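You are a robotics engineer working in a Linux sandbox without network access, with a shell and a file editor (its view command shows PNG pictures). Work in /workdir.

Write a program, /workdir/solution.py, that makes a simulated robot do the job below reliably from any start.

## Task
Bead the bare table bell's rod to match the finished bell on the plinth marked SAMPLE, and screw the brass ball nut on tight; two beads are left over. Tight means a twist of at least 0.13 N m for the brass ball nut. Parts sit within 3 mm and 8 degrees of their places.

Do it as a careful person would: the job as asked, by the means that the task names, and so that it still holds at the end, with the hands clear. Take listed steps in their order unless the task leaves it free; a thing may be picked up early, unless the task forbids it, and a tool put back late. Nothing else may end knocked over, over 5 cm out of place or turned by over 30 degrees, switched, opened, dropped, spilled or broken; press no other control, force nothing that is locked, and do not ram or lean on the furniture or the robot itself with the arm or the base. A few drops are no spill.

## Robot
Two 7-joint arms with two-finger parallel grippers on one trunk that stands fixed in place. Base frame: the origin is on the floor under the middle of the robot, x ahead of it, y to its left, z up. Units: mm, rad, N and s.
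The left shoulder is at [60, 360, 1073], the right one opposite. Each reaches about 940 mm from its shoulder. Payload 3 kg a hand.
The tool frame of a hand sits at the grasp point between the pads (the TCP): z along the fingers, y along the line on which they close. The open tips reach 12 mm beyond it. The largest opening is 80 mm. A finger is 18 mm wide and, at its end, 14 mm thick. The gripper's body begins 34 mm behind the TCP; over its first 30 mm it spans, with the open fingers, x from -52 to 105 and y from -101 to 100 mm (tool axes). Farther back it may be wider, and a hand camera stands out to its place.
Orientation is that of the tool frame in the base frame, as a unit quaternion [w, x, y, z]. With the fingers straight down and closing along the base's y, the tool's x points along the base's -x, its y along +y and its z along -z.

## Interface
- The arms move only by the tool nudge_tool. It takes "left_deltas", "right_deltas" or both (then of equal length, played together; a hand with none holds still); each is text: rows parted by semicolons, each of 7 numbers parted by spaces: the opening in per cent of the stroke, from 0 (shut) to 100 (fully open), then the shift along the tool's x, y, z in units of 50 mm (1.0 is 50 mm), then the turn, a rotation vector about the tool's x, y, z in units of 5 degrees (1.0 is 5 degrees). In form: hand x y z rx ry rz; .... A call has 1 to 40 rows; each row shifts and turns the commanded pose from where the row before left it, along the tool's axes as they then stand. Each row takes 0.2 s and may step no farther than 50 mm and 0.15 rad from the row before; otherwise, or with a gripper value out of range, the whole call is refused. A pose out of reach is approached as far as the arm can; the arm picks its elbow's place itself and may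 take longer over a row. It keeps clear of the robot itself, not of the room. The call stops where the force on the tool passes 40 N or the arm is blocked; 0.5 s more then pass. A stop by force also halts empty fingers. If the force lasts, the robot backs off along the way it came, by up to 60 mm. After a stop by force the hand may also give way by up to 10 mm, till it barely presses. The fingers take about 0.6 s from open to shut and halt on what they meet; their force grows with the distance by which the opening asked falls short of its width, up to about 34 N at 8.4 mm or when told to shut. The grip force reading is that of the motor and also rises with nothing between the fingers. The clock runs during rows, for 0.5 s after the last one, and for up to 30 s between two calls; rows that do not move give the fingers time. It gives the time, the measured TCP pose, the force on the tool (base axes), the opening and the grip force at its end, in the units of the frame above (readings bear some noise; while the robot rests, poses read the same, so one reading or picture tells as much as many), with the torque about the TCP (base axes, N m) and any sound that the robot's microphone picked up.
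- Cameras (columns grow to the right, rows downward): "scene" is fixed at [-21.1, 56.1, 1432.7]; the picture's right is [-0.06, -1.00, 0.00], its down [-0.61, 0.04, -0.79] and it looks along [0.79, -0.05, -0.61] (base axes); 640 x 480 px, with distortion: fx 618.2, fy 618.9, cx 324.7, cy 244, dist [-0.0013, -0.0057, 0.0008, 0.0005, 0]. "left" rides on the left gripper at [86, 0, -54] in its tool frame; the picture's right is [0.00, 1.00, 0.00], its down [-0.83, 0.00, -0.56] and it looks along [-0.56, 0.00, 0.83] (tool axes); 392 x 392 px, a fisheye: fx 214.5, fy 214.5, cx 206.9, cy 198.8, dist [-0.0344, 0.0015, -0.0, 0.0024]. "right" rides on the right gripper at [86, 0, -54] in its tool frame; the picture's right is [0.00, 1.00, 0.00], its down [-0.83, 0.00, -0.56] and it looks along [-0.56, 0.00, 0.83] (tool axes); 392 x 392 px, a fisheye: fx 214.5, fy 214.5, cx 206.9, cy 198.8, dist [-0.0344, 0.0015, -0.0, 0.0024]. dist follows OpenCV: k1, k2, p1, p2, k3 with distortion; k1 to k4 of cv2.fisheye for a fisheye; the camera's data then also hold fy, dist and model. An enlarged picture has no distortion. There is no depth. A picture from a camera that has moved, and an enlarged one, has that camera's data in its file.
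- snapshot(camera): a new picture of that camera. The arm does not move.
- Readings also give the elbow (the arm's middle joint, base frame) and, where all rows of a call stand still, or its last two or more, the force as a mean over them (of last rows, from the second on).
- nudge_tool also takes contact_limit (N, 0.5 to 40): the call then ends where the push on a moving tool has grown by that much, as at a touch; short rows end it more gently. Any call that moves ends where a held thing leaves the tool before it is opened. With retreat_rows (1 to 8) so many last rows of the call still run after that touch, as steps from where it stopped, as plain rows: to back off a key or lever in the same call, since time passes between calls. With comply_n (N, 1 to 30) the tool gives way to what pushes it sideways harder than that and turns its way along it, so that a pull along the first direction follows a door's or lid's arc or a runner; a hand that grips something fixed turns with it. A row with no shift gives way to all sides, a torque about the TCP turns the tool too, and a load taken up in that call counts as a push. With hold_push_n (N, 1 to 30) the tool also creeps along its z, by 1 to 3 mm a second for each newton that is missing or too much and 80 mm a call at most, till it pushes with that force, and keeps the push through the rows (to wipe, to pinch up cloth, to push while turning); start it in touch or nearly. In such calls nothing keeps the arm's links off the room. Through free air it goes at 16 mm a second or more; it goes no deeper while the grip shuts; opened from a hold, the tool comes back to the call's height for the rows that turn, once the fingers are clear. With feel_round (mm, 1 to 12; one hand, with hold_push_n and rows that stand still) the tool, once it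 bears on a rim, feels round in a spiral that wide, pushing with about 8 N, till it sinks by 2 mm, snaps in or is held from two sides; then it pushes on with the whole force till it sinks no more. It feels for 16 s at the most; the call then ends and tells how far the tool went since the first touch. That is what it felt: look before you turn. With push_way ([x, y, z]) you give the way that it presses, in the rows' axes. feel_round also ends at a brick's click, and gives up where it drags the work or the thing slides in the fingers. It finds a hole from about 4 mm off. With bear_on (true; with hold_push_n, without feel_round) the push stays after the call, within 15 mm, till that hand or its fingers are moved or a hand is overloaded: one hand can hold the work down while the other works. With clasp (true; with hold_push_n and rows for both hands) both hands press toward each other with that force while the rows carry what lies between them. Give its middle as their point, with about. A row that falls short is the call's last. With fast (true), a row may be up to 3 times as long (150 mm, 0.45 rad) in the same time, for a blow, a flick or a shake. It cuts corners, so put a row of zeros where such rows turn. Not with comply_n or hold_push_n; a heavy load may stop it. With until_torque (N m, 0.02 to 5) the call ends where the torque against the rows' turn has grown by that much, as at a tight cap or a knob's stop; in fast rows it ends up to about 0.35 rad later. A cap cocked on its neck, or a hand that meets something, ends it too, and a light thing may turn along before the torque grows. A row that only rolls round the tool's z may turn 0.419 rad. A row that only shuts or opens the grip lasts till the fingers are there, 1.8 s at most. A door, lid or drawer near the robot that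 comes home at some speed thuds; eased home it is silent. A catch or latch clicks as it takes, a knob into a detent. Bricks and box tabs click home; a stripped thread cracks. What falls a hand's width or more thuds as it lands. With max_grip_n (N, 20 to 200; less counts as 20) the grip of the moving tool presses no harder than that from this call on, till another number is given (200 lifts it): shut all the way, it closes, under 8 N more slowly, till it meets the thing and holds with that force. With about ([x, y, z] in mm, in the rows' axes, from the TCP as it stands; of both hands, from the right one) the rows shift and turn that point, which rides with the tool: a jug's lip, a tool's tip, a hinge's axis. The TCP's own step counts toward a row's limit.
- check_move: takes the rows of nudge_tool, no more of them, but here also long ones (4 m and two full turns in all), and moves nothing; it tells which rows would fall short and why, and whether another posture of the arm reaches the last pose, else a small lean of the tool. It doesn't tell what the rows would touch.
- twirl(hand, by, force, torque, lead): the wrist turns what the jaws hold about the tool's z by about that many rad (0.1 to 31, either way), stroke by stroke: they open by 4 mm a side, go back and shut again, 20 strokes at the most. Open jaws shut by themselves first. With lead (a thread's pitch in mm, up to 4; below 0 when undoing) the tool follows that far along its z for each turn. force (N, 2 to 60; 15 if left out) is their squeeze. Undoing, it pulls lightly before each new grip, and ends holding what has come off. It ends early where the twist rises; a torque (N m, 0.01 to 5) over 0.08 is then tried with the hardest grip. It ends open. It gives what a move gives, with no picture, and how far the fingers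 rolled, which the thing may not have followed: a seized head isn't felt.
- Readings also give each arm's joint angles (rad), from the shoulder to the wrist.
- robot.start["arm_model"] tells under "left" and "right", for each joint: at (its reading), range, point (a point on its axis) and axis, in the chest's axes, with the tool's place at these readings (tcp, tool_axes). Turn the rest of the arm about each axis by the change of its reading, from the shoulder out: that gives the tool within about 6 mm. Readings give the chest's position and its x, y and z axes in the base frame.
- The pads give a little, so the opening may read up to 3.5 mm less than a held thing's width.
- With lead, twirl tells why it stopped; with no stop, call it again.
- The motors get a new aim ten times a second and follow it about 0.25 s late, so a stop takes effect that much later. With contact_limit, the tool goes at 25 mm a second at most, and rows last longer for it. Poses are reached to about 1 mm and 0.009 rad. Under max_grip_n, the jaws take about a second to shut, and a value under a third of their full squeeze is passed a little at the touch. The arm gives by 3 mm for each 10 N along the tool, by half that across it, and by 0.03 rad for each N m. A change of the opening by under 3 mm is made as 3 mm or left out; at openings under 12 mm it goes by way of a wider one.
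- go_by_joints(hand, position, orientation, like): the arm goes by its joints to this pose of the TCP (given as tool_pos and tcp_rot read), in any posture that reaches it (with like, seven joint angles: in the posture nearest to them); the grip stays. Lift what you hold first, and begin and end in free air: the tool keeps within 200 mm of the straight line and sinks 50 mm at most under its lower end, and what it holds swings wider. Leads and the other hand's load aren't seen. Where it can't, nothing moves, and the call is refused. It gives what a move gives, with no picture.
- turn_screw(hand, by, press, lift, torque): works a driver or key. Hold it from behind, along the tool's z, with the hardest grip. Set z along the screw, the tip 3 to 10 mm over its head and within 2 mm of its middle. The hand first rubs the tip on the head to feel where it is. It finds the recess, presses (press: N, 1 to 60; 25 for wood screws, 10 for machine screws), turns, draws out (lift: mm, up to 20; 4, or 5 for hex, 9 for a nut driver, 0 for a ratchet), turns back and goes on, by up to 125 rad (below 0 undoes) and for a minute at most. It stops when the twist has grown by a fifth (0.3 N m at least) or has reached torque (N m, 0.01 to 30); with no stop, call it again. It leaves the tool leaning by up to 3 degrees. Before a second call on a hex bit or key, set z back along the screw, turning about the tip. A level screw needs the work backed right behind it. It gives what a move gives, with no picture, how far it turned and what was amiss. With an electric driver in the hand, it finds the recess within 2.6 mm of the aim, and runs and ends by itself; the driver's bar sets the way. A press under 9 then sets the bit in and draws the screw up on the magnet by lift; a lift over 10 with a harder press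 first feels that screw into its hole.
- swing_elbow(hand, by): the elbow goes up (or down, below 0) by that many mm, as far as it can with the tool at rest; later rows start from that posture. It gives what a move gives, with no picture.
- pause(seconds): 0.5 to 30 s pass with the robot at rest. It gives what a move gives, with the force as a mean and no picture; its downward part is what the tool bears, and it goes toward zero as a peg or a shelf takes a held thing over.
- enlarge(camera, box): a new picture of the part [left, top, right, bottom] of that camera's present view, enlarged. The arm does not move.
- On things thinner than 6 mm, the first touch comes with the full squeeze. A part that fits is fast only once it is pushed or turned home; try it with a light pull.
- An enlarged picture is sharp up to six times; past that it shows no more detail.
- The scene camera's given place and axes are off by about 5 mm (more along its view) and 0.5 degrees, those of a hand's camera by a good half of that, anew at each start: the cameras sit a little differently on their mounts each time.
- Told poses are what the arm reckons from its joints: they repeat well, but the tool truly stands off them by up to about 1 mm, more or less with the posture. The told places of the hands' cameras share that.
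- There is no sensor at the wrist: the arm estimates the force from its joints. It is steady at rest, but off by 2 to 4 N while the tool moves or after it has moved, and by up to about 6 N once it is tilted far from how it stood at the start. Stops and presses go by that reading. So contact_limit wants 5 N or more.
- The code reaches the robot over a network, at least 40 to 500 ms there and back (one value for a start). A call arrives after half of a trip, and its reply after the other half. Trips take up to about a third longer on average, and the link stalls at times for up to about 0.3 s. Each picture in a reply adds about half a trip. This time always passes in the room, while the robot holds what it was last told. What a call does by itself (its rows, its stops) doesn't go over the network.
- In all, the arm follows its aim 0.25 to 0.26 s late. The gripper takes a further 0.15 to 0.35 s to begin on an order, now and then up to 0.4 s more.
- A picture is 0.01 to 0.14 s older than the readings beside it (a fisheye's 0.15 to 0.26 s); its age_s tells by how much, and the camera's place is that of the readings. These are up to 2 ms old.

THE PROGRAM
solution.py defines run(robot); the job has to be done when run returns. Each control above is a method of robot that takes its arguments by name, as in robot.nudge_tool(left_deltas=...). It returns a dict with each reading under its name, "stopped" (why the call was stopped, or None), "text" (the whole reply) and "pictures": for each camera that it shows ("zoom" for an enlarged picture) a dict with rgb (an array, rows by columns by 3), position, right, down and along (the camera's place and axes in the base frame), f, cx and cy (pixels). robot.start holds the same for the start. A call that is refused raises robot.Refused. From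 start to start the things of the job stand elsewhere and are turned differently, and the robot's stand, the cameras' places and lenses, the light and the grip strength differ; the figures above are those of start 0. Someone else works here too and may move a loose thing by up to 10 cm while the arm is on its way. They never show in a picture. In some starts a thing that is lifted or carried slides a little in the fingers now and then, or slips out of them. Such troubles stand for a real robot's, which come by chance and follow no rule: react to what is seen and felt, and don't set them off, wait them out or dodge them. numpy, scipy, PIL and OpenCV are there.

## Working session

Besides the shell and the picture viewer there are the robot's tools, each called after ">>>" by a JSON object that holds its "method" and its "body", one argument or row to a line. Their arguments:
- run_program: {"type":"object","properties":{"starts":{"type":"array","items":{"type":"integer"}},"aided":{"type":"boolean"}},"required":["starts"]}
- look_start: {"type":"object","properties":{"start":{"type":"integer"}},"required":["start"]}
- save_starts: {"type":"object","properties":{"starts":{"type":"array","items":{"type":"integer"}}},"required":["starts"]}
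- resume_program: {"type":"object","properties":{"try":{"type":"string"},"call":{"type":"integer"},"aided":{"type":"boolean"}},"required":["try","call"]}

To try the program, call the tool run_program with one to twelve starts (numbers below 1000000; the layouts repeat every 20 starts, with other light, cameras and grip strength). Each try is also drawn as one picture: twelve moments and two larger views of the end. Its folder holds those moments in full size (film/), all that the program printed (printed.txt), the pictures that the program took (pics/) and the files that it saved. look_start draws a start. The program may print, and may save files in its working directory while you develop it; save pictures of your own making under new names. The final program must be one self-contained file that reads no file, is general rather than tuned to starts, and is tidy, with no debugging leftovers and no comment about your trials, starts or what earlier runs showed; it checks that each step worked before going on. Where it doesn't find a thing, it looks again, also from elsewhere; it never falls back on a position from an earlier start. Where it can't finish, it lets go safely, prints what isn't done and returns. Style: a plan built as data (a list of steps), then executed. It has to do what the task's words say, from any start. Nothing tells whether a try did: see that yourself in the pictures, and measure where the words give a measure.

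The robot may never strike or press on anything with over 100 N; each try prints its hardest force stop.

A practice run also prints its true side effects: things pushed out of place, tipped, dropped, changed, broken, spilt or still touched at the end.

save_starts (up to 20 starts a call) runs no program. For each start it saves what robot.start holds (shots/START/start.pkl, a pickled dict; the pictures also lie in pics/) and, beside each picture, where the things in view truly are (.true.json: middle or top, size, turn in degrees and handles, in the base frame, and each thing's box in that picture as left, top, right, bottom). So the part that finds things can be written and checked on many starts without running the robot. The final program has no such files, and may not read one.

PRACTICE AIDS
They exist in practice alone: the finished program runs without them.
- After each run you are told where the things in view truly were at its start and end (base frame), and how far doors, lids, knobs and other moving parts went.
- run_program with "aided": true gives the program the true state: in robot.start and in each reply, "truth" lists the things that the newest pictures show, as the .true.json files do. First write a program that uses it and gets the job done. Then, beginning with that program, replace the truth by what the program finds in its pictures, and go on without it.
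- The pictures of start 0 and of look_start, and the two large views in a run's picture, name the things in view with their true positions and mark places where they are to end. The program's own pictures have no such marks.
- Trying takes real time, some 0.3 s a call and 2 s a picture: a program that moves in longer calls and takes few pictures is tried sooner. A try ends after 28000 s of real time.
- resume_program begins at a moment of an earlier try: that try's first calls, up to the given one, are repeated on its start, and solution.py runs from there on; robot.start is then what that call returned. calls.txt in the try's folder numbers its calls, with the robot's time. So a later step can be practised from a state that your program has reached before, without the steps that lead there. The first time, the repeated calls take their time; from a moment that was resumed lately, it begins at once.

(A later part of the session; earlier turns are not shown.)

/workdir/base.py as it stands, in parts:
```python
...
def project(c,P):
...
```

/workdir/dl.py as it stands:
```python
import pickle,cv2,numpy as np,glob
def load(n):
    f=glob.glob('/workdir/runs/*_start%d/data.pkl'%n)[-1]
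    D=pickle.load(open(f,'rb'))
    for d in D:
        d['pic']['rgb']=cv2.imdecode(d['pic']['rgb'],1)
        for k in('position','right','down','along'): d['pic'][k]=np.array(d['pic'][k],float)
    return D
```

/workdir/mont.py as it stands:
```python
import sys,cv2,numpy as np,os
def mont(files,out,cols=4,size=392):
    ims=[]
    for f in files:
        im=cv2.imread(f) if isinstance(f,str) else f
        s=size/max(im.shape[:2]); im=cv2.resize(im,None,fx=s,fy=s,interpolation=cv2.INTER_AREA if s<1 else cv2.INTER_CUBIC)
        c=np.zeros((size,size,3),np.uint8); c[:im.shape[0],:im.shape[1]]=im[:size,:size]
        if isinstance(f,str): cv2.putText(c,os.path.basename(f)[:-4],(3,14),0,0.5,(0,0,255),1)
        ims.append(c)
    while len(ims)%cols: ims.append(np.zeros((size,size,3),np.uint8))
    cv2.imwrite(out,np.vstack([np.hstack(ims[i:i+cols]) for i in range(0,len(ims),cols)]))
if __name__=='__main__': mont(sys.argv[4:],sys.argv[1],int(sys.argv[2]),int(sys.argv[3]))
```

View /workdir/v/a.png

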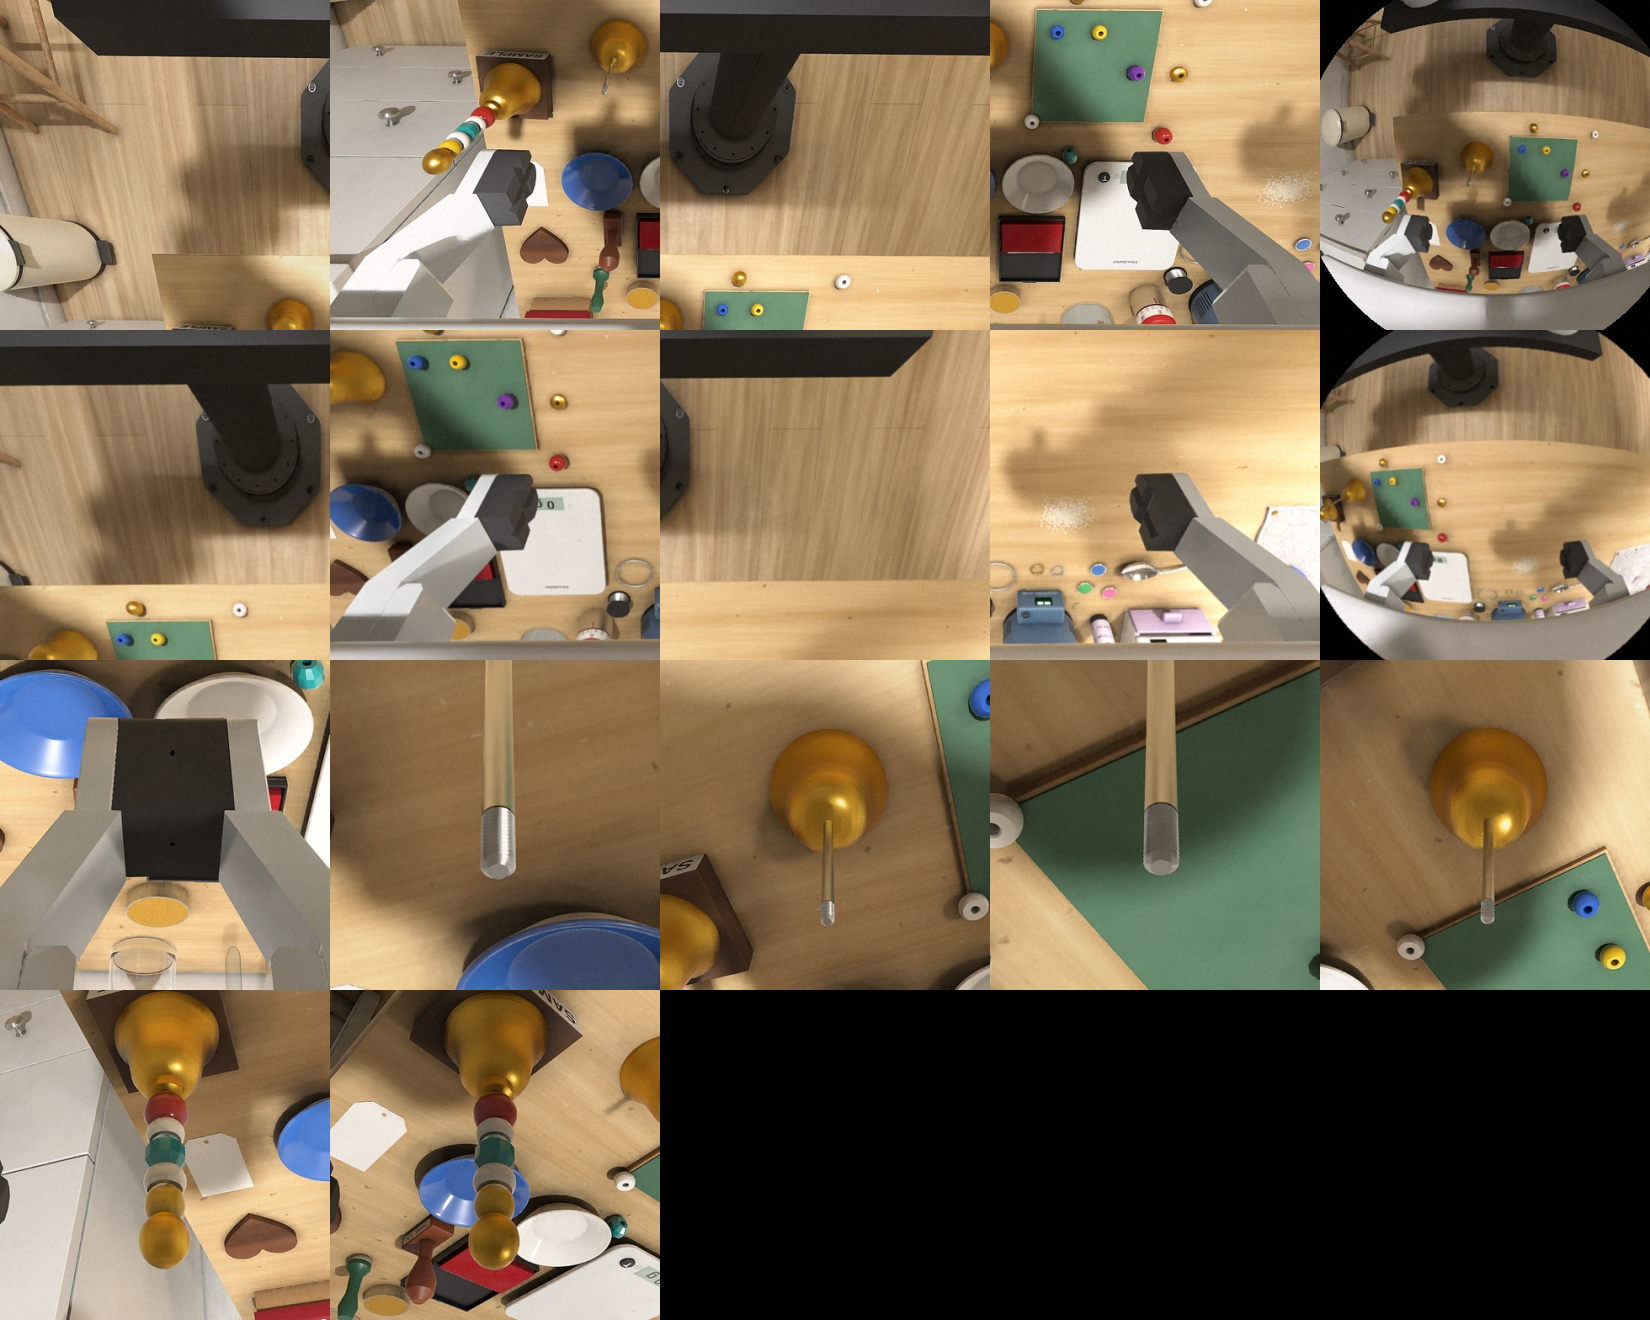

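View /workdir/v/b.png

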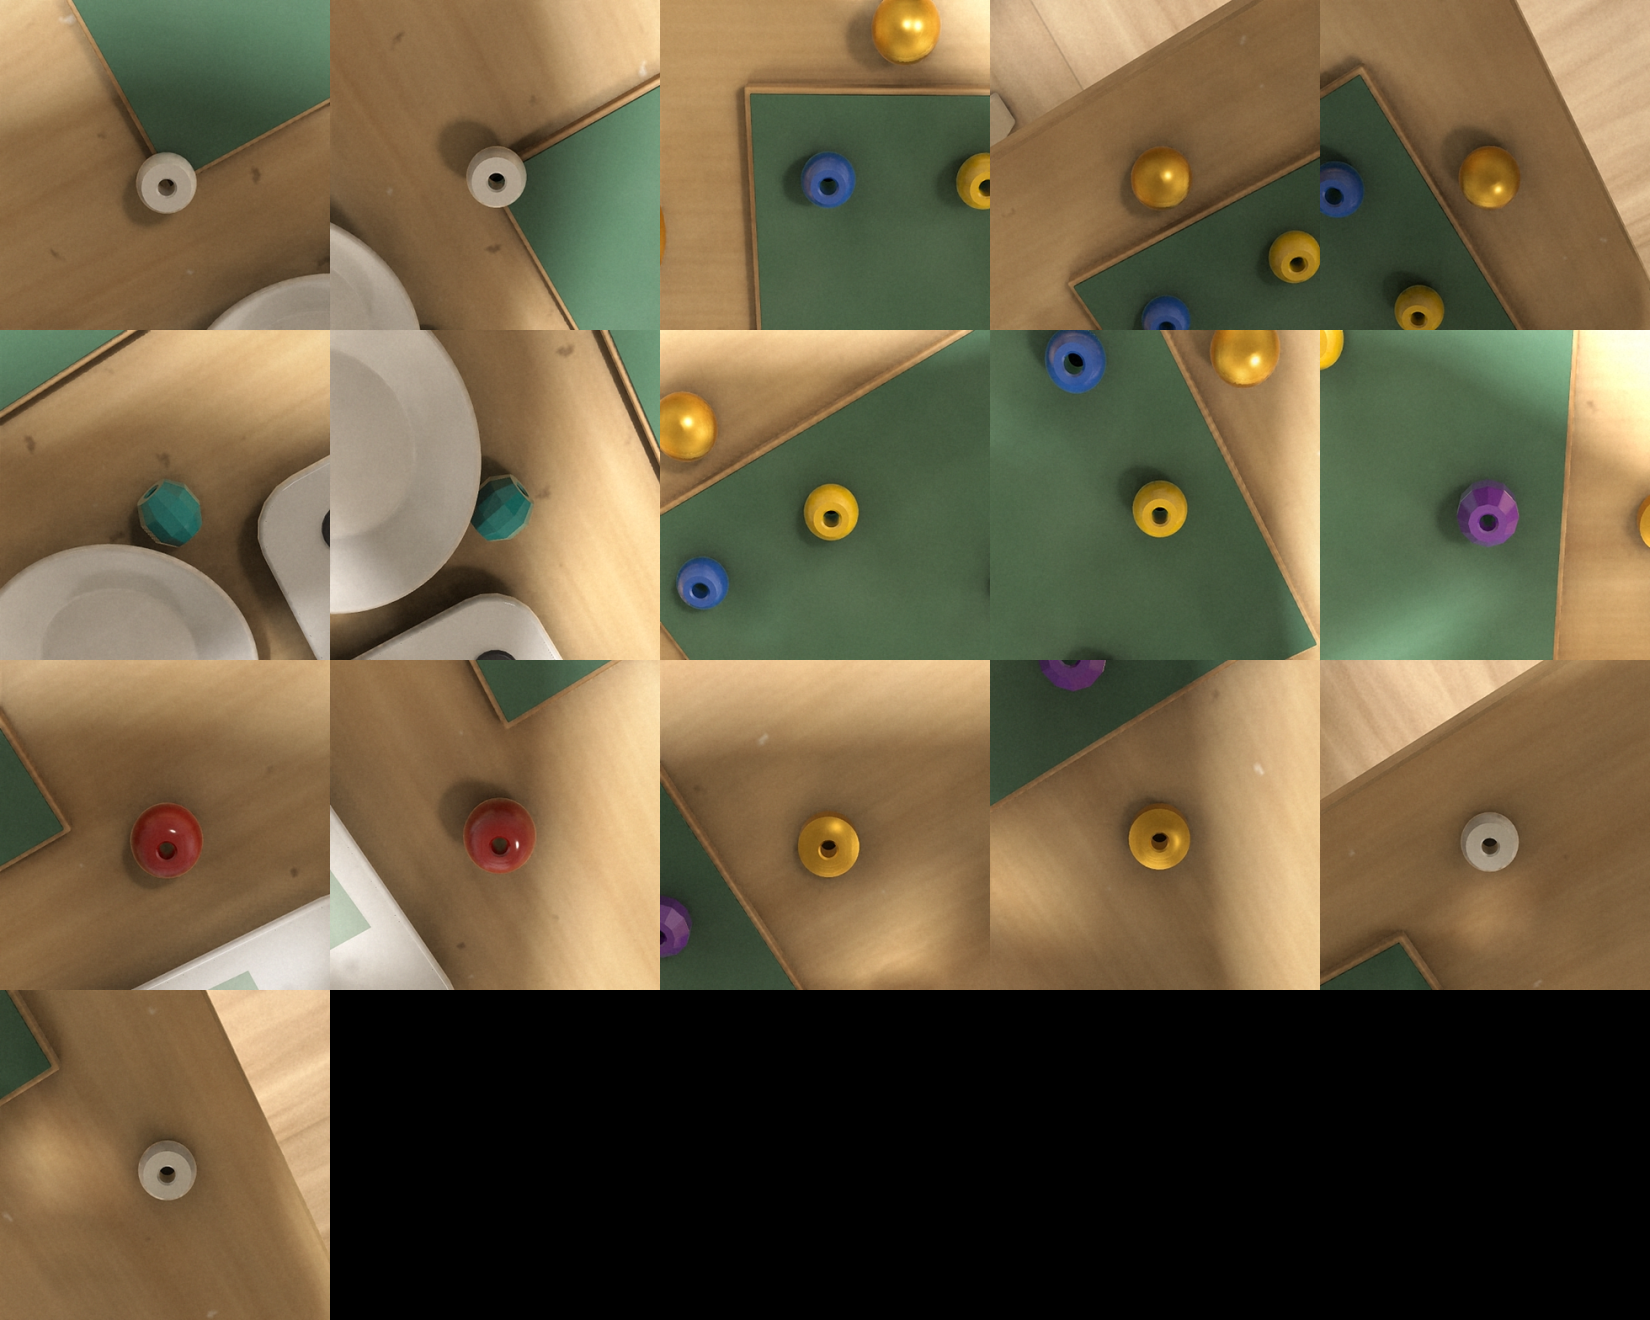

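```bash
cd /workdir && python3 -c "
from dl import *
from mont import mont
ims=[];i2=[]
for n in (22,23,25,31,32,33,34):
  D=load(n)
  for d in D:
    if d['tag']=='look':
      t=[t for t in d['truth'] if t['name']==d['name']]
      if not t: continue
      t=min(t,key=lambda t:np.linalg.norm(np.array(t['centre'])-d['at']))
      if t['tilt']>3:
        im=d['pic']['rgb'][...,::-1].copy(); cv2.putText(im,'%d %s %d %s'%(n,d['name'][:8],t['tilt'],t['centre']),(3,14),0,0.5,(255,255,255),1); ims.append(im)
    if d['tag'] in('tip','sample'): i2.append(d['pic']['rgb'][...,::-1].copy())
mont(ims,'v/a.png',5,330); mont(i2,'v/b.png',7,250)
"
```

```text
(no output)
```

View /workdir/v/a.png

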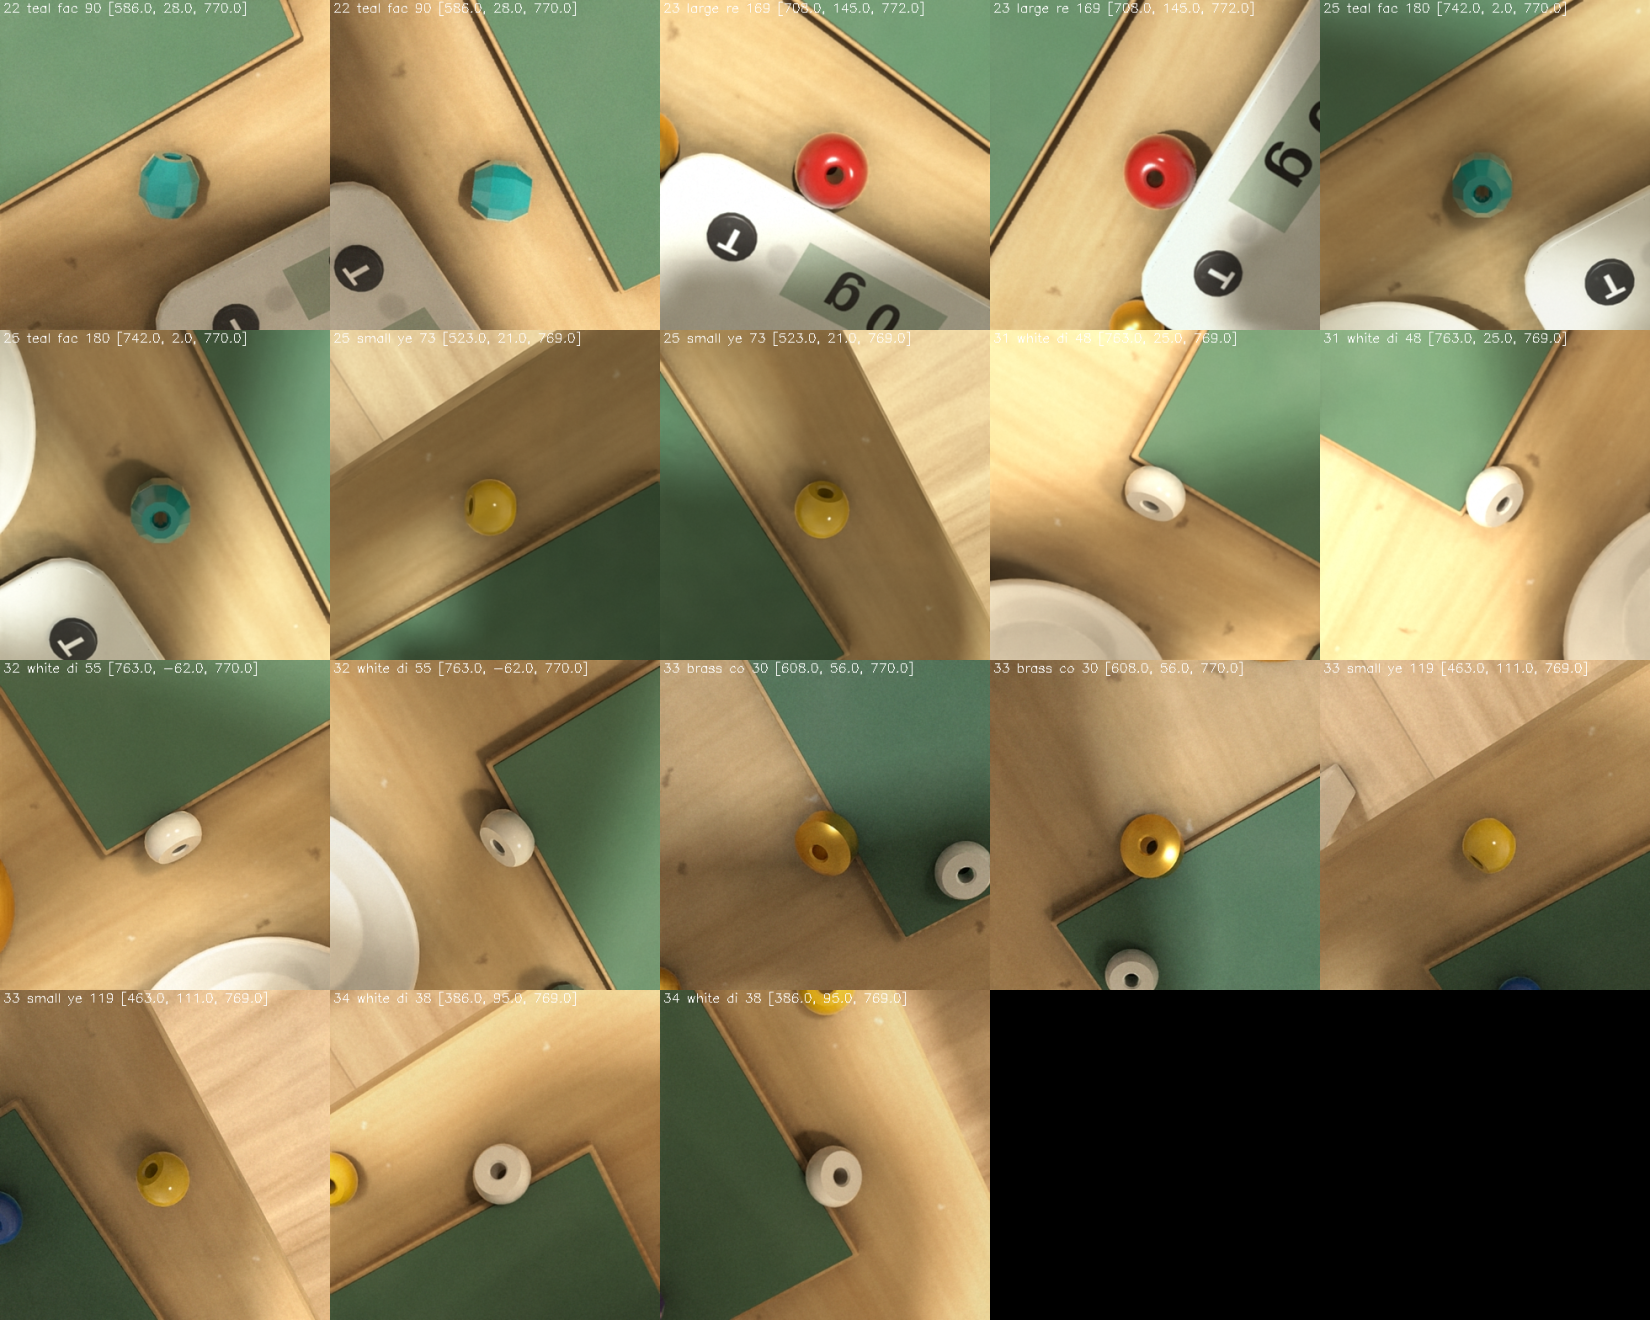

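View /workdir/v/b.png

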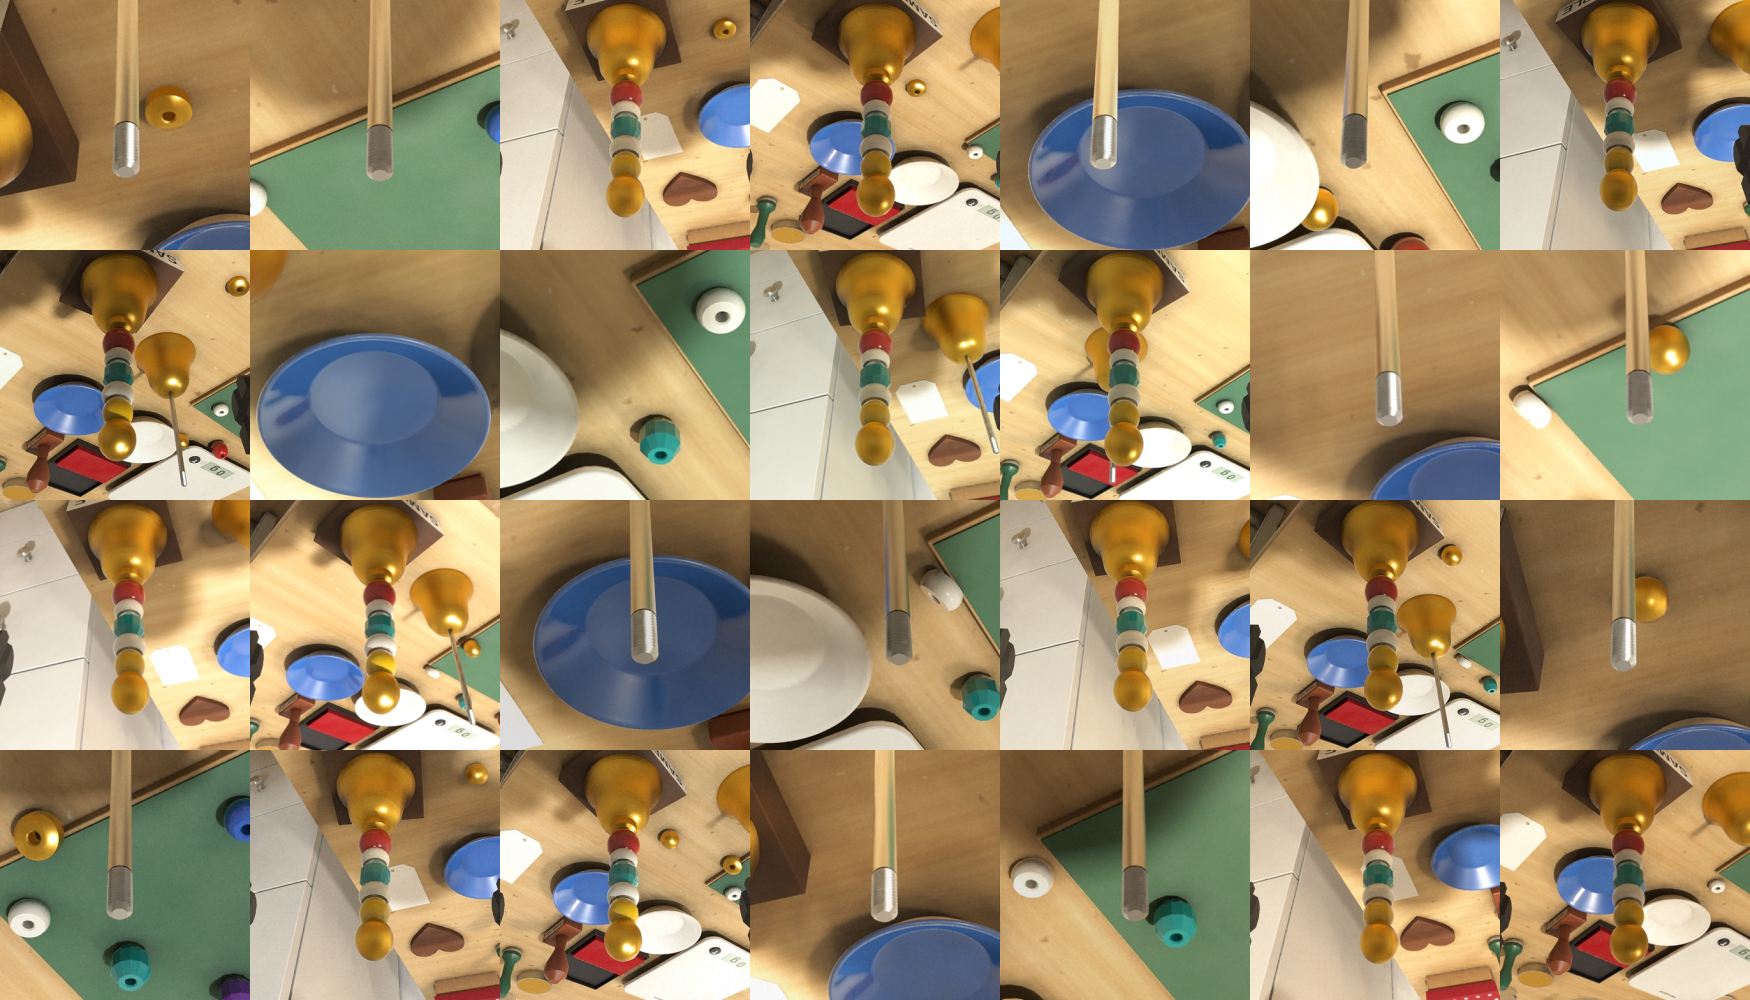

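```bash
cd /workdir && python3 -c "
from dl import *
from mont import mont
ims=[]
for n in (21,22,23,25,31,32,33,34):
  D=load(n)
  for d in D:
    if d['tag']=='shut': ims.append(d['pic']['rgb'][...,::-1].copy()); print(n,d['pic']['f'],d['pic']['cx'],d['pic']['cy'])
mont(ims,'v/a.png',4,392)
im=ims[0].astype(float); im=np.clip(255*(im/255)**0.6,0,255).astype(np.uint8)
cv2.imwrite('v/b.png',cv2.resize(im,None,fx=2.5,fy=2.5,interpolation=cv2.INTER_CUBIC))
"
```

```text
21 730.3 199.7 -145.9
22 730.3 199.7 -145.9
23 730.3 199.7 -145.9
25 730.3 199.7 -145.9
31 730.3 199.7 -145.9
32 730.3 199.7 -145.9
33 730.3 199.7 -145.9
34 730.3 199.7 -145.9
```

View /workdir/v/a.png

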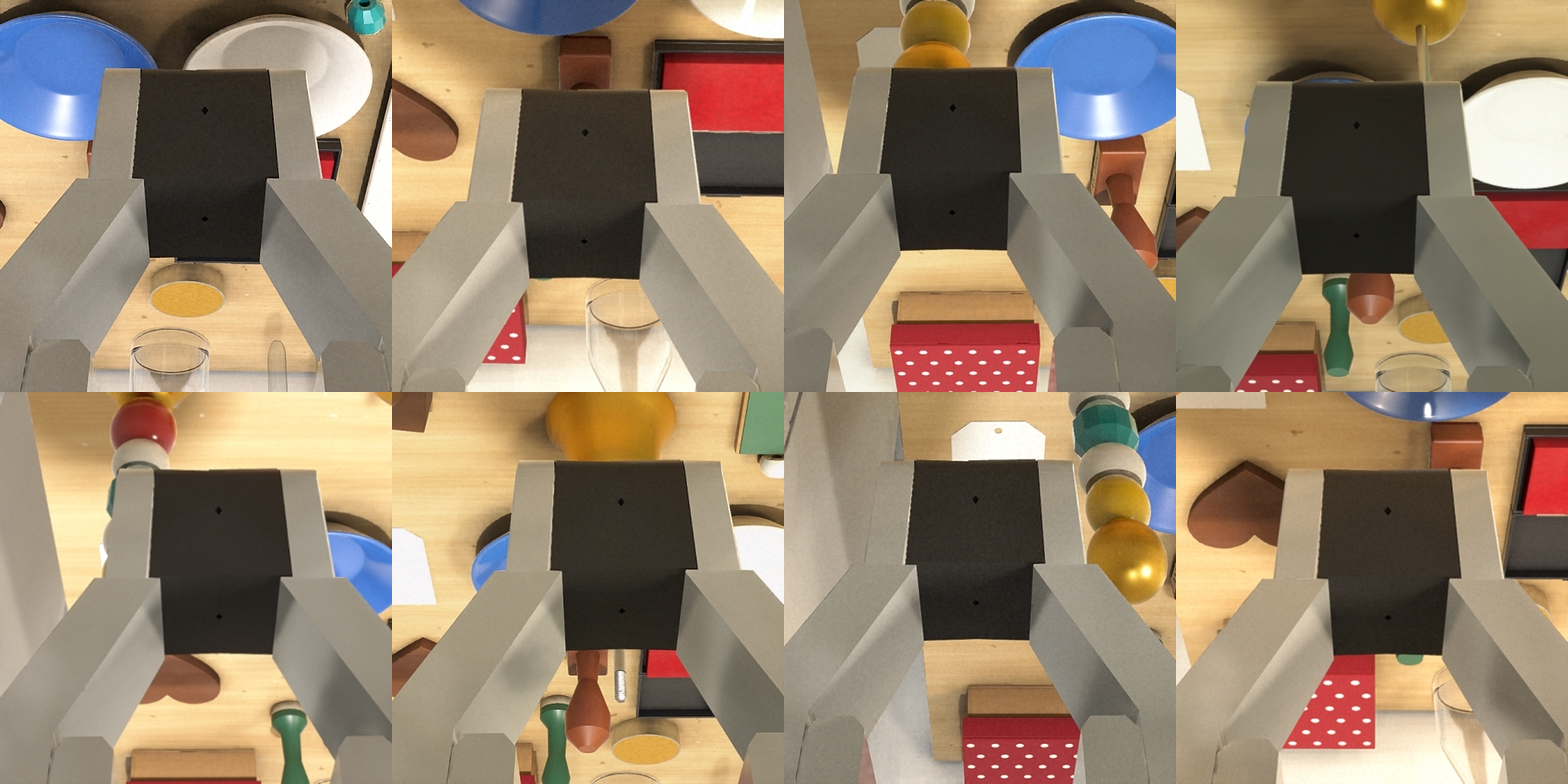

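View /workdir/v/b.png

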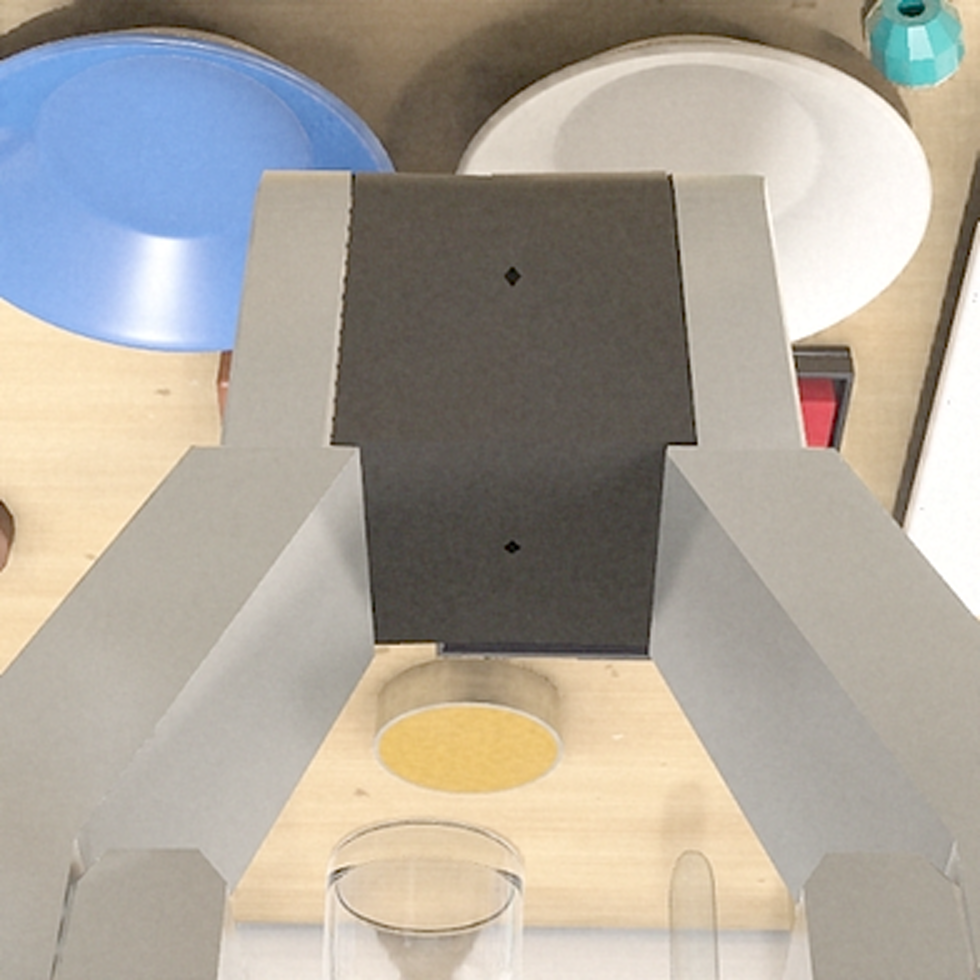

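```bash
cd /workdir && cat > st1.py <<'E'
from dl import *
from base import project
KN={'brass collar':'collar','large red bead':'red','white disc bead':'white','teal faceted bead':'teal','purple faceted bead':'purple','small yellow bead':'yellow','small blue bead':'blue','brass ball nut':'nut'}
COL={'collar':(0,128,255),'nut':(0,90,200),'red':(0,0,255),'white':(200,200,200),'teal':(200,200,0),'purple':(200,0,200),'yellow':(0,255,255),'blue':(255,0,0),'wood':(60,100,140),'felt':(0,160,0)}
rng=np.random.default_rng(0)
can=np.zeros((900,1500,3),np.uint8)
for n in (21,22,23,25,31,32,33,34):
    D=load(n); S={}
    for d in D:
        if d['tag']!='look': continue
        im=cv2.GaussianBlur(d['pic']['rgb'].astype(np.float32),(0,0),1)
        T=[t for t in d['truth'] if t['name']==d['name']]
        if not T: continue
        t=min(T,key=lambda t:np.linalg.norm(np.array(t['centre'])-d['at']))
        u=project(d['pic'],np.array(t['centre']))[0]
        if not (60<u[0]<330 and 60<u[1]<330): continue
        # refine centre crudely is skipped; sample ring
        a=rng.uniform(0,6.28,60); r=rng.uniform(12,18,60)
        p=im[(u[1]+r*np.sin(a)).astype(int),(u[0]+r*np.cos(a)).astype(int)]
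        S.setdefault(KN[d['name']],[]).append(p)
        q=im[rng.integers(0,392,200),rng.integers(0,392,200)]
        S.setdefault('wood',[]).append(q)
    out=[]
    for k,v in S.items():
        p=np.concatenate(v); hsv=cv2.cvtColor(p[None]/255,cv2.COLOR_RGB2HSV)[0]
        if k=='wood':
            m=(hsv[:,0]>15)&(hsv[:,0]<65)&(hsv[:,1]>0.2); f=(hsv[:,0]>90)&(hsv[:,0]<165)
            out.append('wood h%s s%s | felt h%s s%s'%(np.percentile(hsv[m,0],[3,50,97]).round(),np.percentile(hsv[m,1],[3,50,97]).round(2),np.percentile(hsv[f,0],[3,50,97]).round(),np.percentile(hsv[f,1],[3,50,97]).round(2)))
        else: out.append('%s h%.0f s%.2f'%(k,np.median((hsv[:,0]+30)%360-30),np.median(hsv[:,1])))
        for h,s,vv in hsv:
            cv2.circle(can,(int(((h+30)%360)*4),int(890-s*880)),1,COL[k],-1)
    print(n,'; '.join(sorted(out)))
cv2.imwrite('v/a.png',can)
E
python3 st1.py
```

```text
21 blue h223 s0.52; collar h37 s0.81; nut h38 s0.80; purple h287 s0.50; red h5 s0.73; teal h168 s0.55; white h35 s0.22; wood h[31. 32. 38.] s[0.32 0.5  0.61] | felt h[ 98. 105. 130.] s[0.24 0.28 0.31]; yellow h42 s0.78
22 blue h223 s0.41; collar h37 s0.81; nut h38 s0.81; purple h284 s0.50; red h5 s0.77; teal h173 s0.66; white h38 s0.24; wood h[31. 35. 53.] s[0.23 0.47 0.58] | felt h[ 94. 102. 118.] s[0.24 0.3  0.34]; yellow h42 s0.83
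23 blue h215 s0.48; collar h38 s0.83; nut h39 s0.80; purple h280 s0.60; red h4 s0.77; teal h174 s0.75; white h52 s0.13; wood h[33. 36. 50.] s[0.29 0.47 0.65] | felt h[ 98. 118. 123.] s[0.22 0.26 0.34]; yellow h40 s0.82
25 blue h220 s0.50; collar h41 s0.78; nut h41 s0.79; purple h292 s0.43; red h5 s0.79; teal h163 s0.56; white h40 s0.21; wood h[33. 37. 44.] s[0.32 0.46 0.64] | felt h[103. 108. 130.] s[0.25 0.31 0.34]; yellow h43 s0.78
31 blue h219 s0.57; collar h37 s0.82; nut h38 s0.81; purple h290 s0.52; red h4 s0.79; teal h171 s0.64; white h38 s0.23; wood h[33. 36. 60.] s[0.21 0.45 0.59] | felt h[ 97. 105. 121.] s[0.23 0.29 0.32]; yellow h44 s0.86
32 blue h221 s0.55; collar h43 s0.66; nut h37 s0.83; purple h284 s0.55; red h5 s0.78; teal h173 s0.71; white h39 s0.24; wood h[33. 36. 46.] s[0.3  0.49 0.63] | felt h[ 94. 104. 119.] s[0.25 0.31 0.35]; yellow h45 s0.85
33 blue h224 s0.38; collar h37 s0.80; nut h38 s0.80; purple h290 s0.43; red h4 s0.78; teal h166 s0.55; white h42 s0.13; wood h[32. 34. 37.] s[0.35 0.47 0.56] | felt h[ 99. 123. 132.] s[0.24 0.27 0.34]; yellow h42 s0.82
34 blue h223 s0.39; collar h36 s0.85; nut h36 s0.84; purple h287 s0.51; red h5 s0.80; teal h169 s0.65; white h36 s0.28; wood h[31. 34. 43.] s[0.3  0.54 0.72] | felt h[ 91. 104. 111.] s[0.26 0.3  0.37]; yellow h40 s0.85
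```

View /workdir/v/a.png

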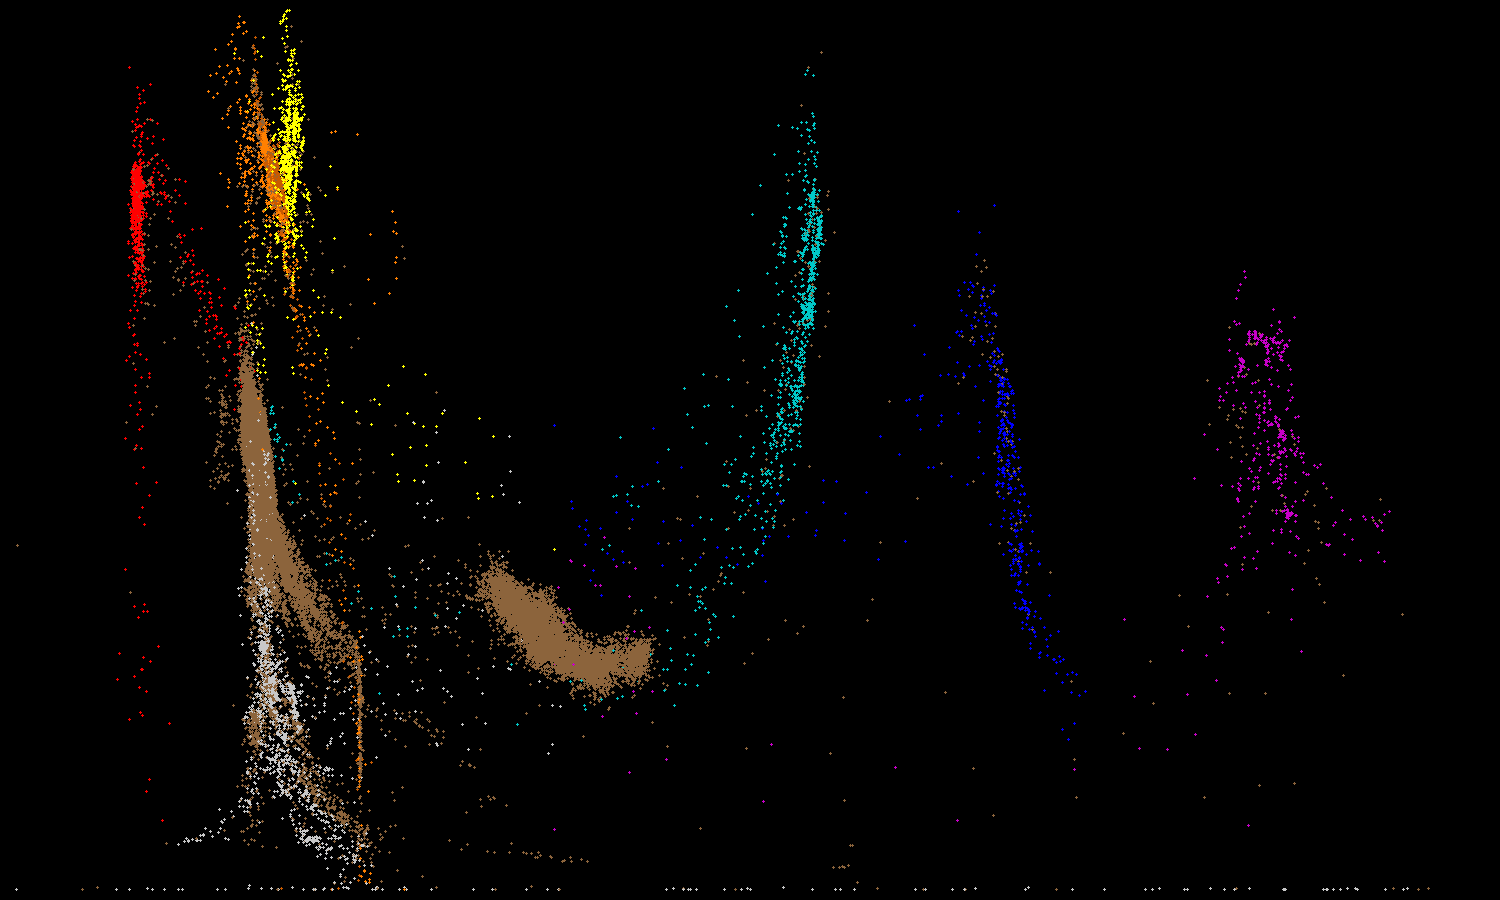

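```bash
cd /workdir && cat > st2.py <<'E'
from dl import *
from base import project
from mont import mont
KN={'brass collar':'collar','large red bead':'red','white disc bead':'white','teal faceted bead':'teal','purple faceted bead':'purple','small yellow bead':'yellow','small blue bead':'blue','brass ball nut':'nut'}
COL={'collar':(0,0,255),'nut':(255,0,255),'white':(255,255,255),'yellow':(0,255,255),'wood':(60,100,140)}
rng=np.random.default_rng(0); A=[];B=[]
for n in (21,22,23,25,31,32,33,34):
    D=load(n); can=np.zeros((400,400,3),np.uint8); c2=can.copy(); L=[]
    for d in D:
        if d['tag']!='look': continue
        im=cv2.GaussianBlur(d['pic']['rgb'].astype(np.float32),(0,0),1)
        T=[t for t in d['truth'] if t['name']==d['name']]
        if not T: continue
        t=min(T,key=lambda t:np.linalg.norm(np.array(t['centre'])-d['at']))
        u=project(d['pic'],np.array(t['centre']))[0]
        if not (60<u[0]<330 and 60<u[1]<330): continue
        a=rng.uniform(0,6.28,100); r=rng.uniform(12,18,100)
        L.append((KN[d['name']],im[(u[1]+r*np.sin(a)).astype(int),(u[0]+r*np.cos(a)).astype(int)]))
        L.insert(0,('wood',im[rng.integers(0,392,500),rng.integers(0,392,500)]))
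    for k,p in L:
        if k not in COL: continue
        hsv=cv2.cvtColor(p[None]/255,cv2.COLOR_RGB2HSV)[0]
        for h,s,v in hsv:
            if 10<h<70 or s<0.15:
                can[int(399-s*399),int(min(v,1)*399)]=COL[k]
                if s>0.55 and 20<h<60: c2[int(399-(h-20)*9.9),int(min(v,1)*399)]=COL[k]
    A.append(can);B.append(c2)
mont(A+B,'v/a.png',4,400)
E
python3 st2.py
```

```text
(no output)
```

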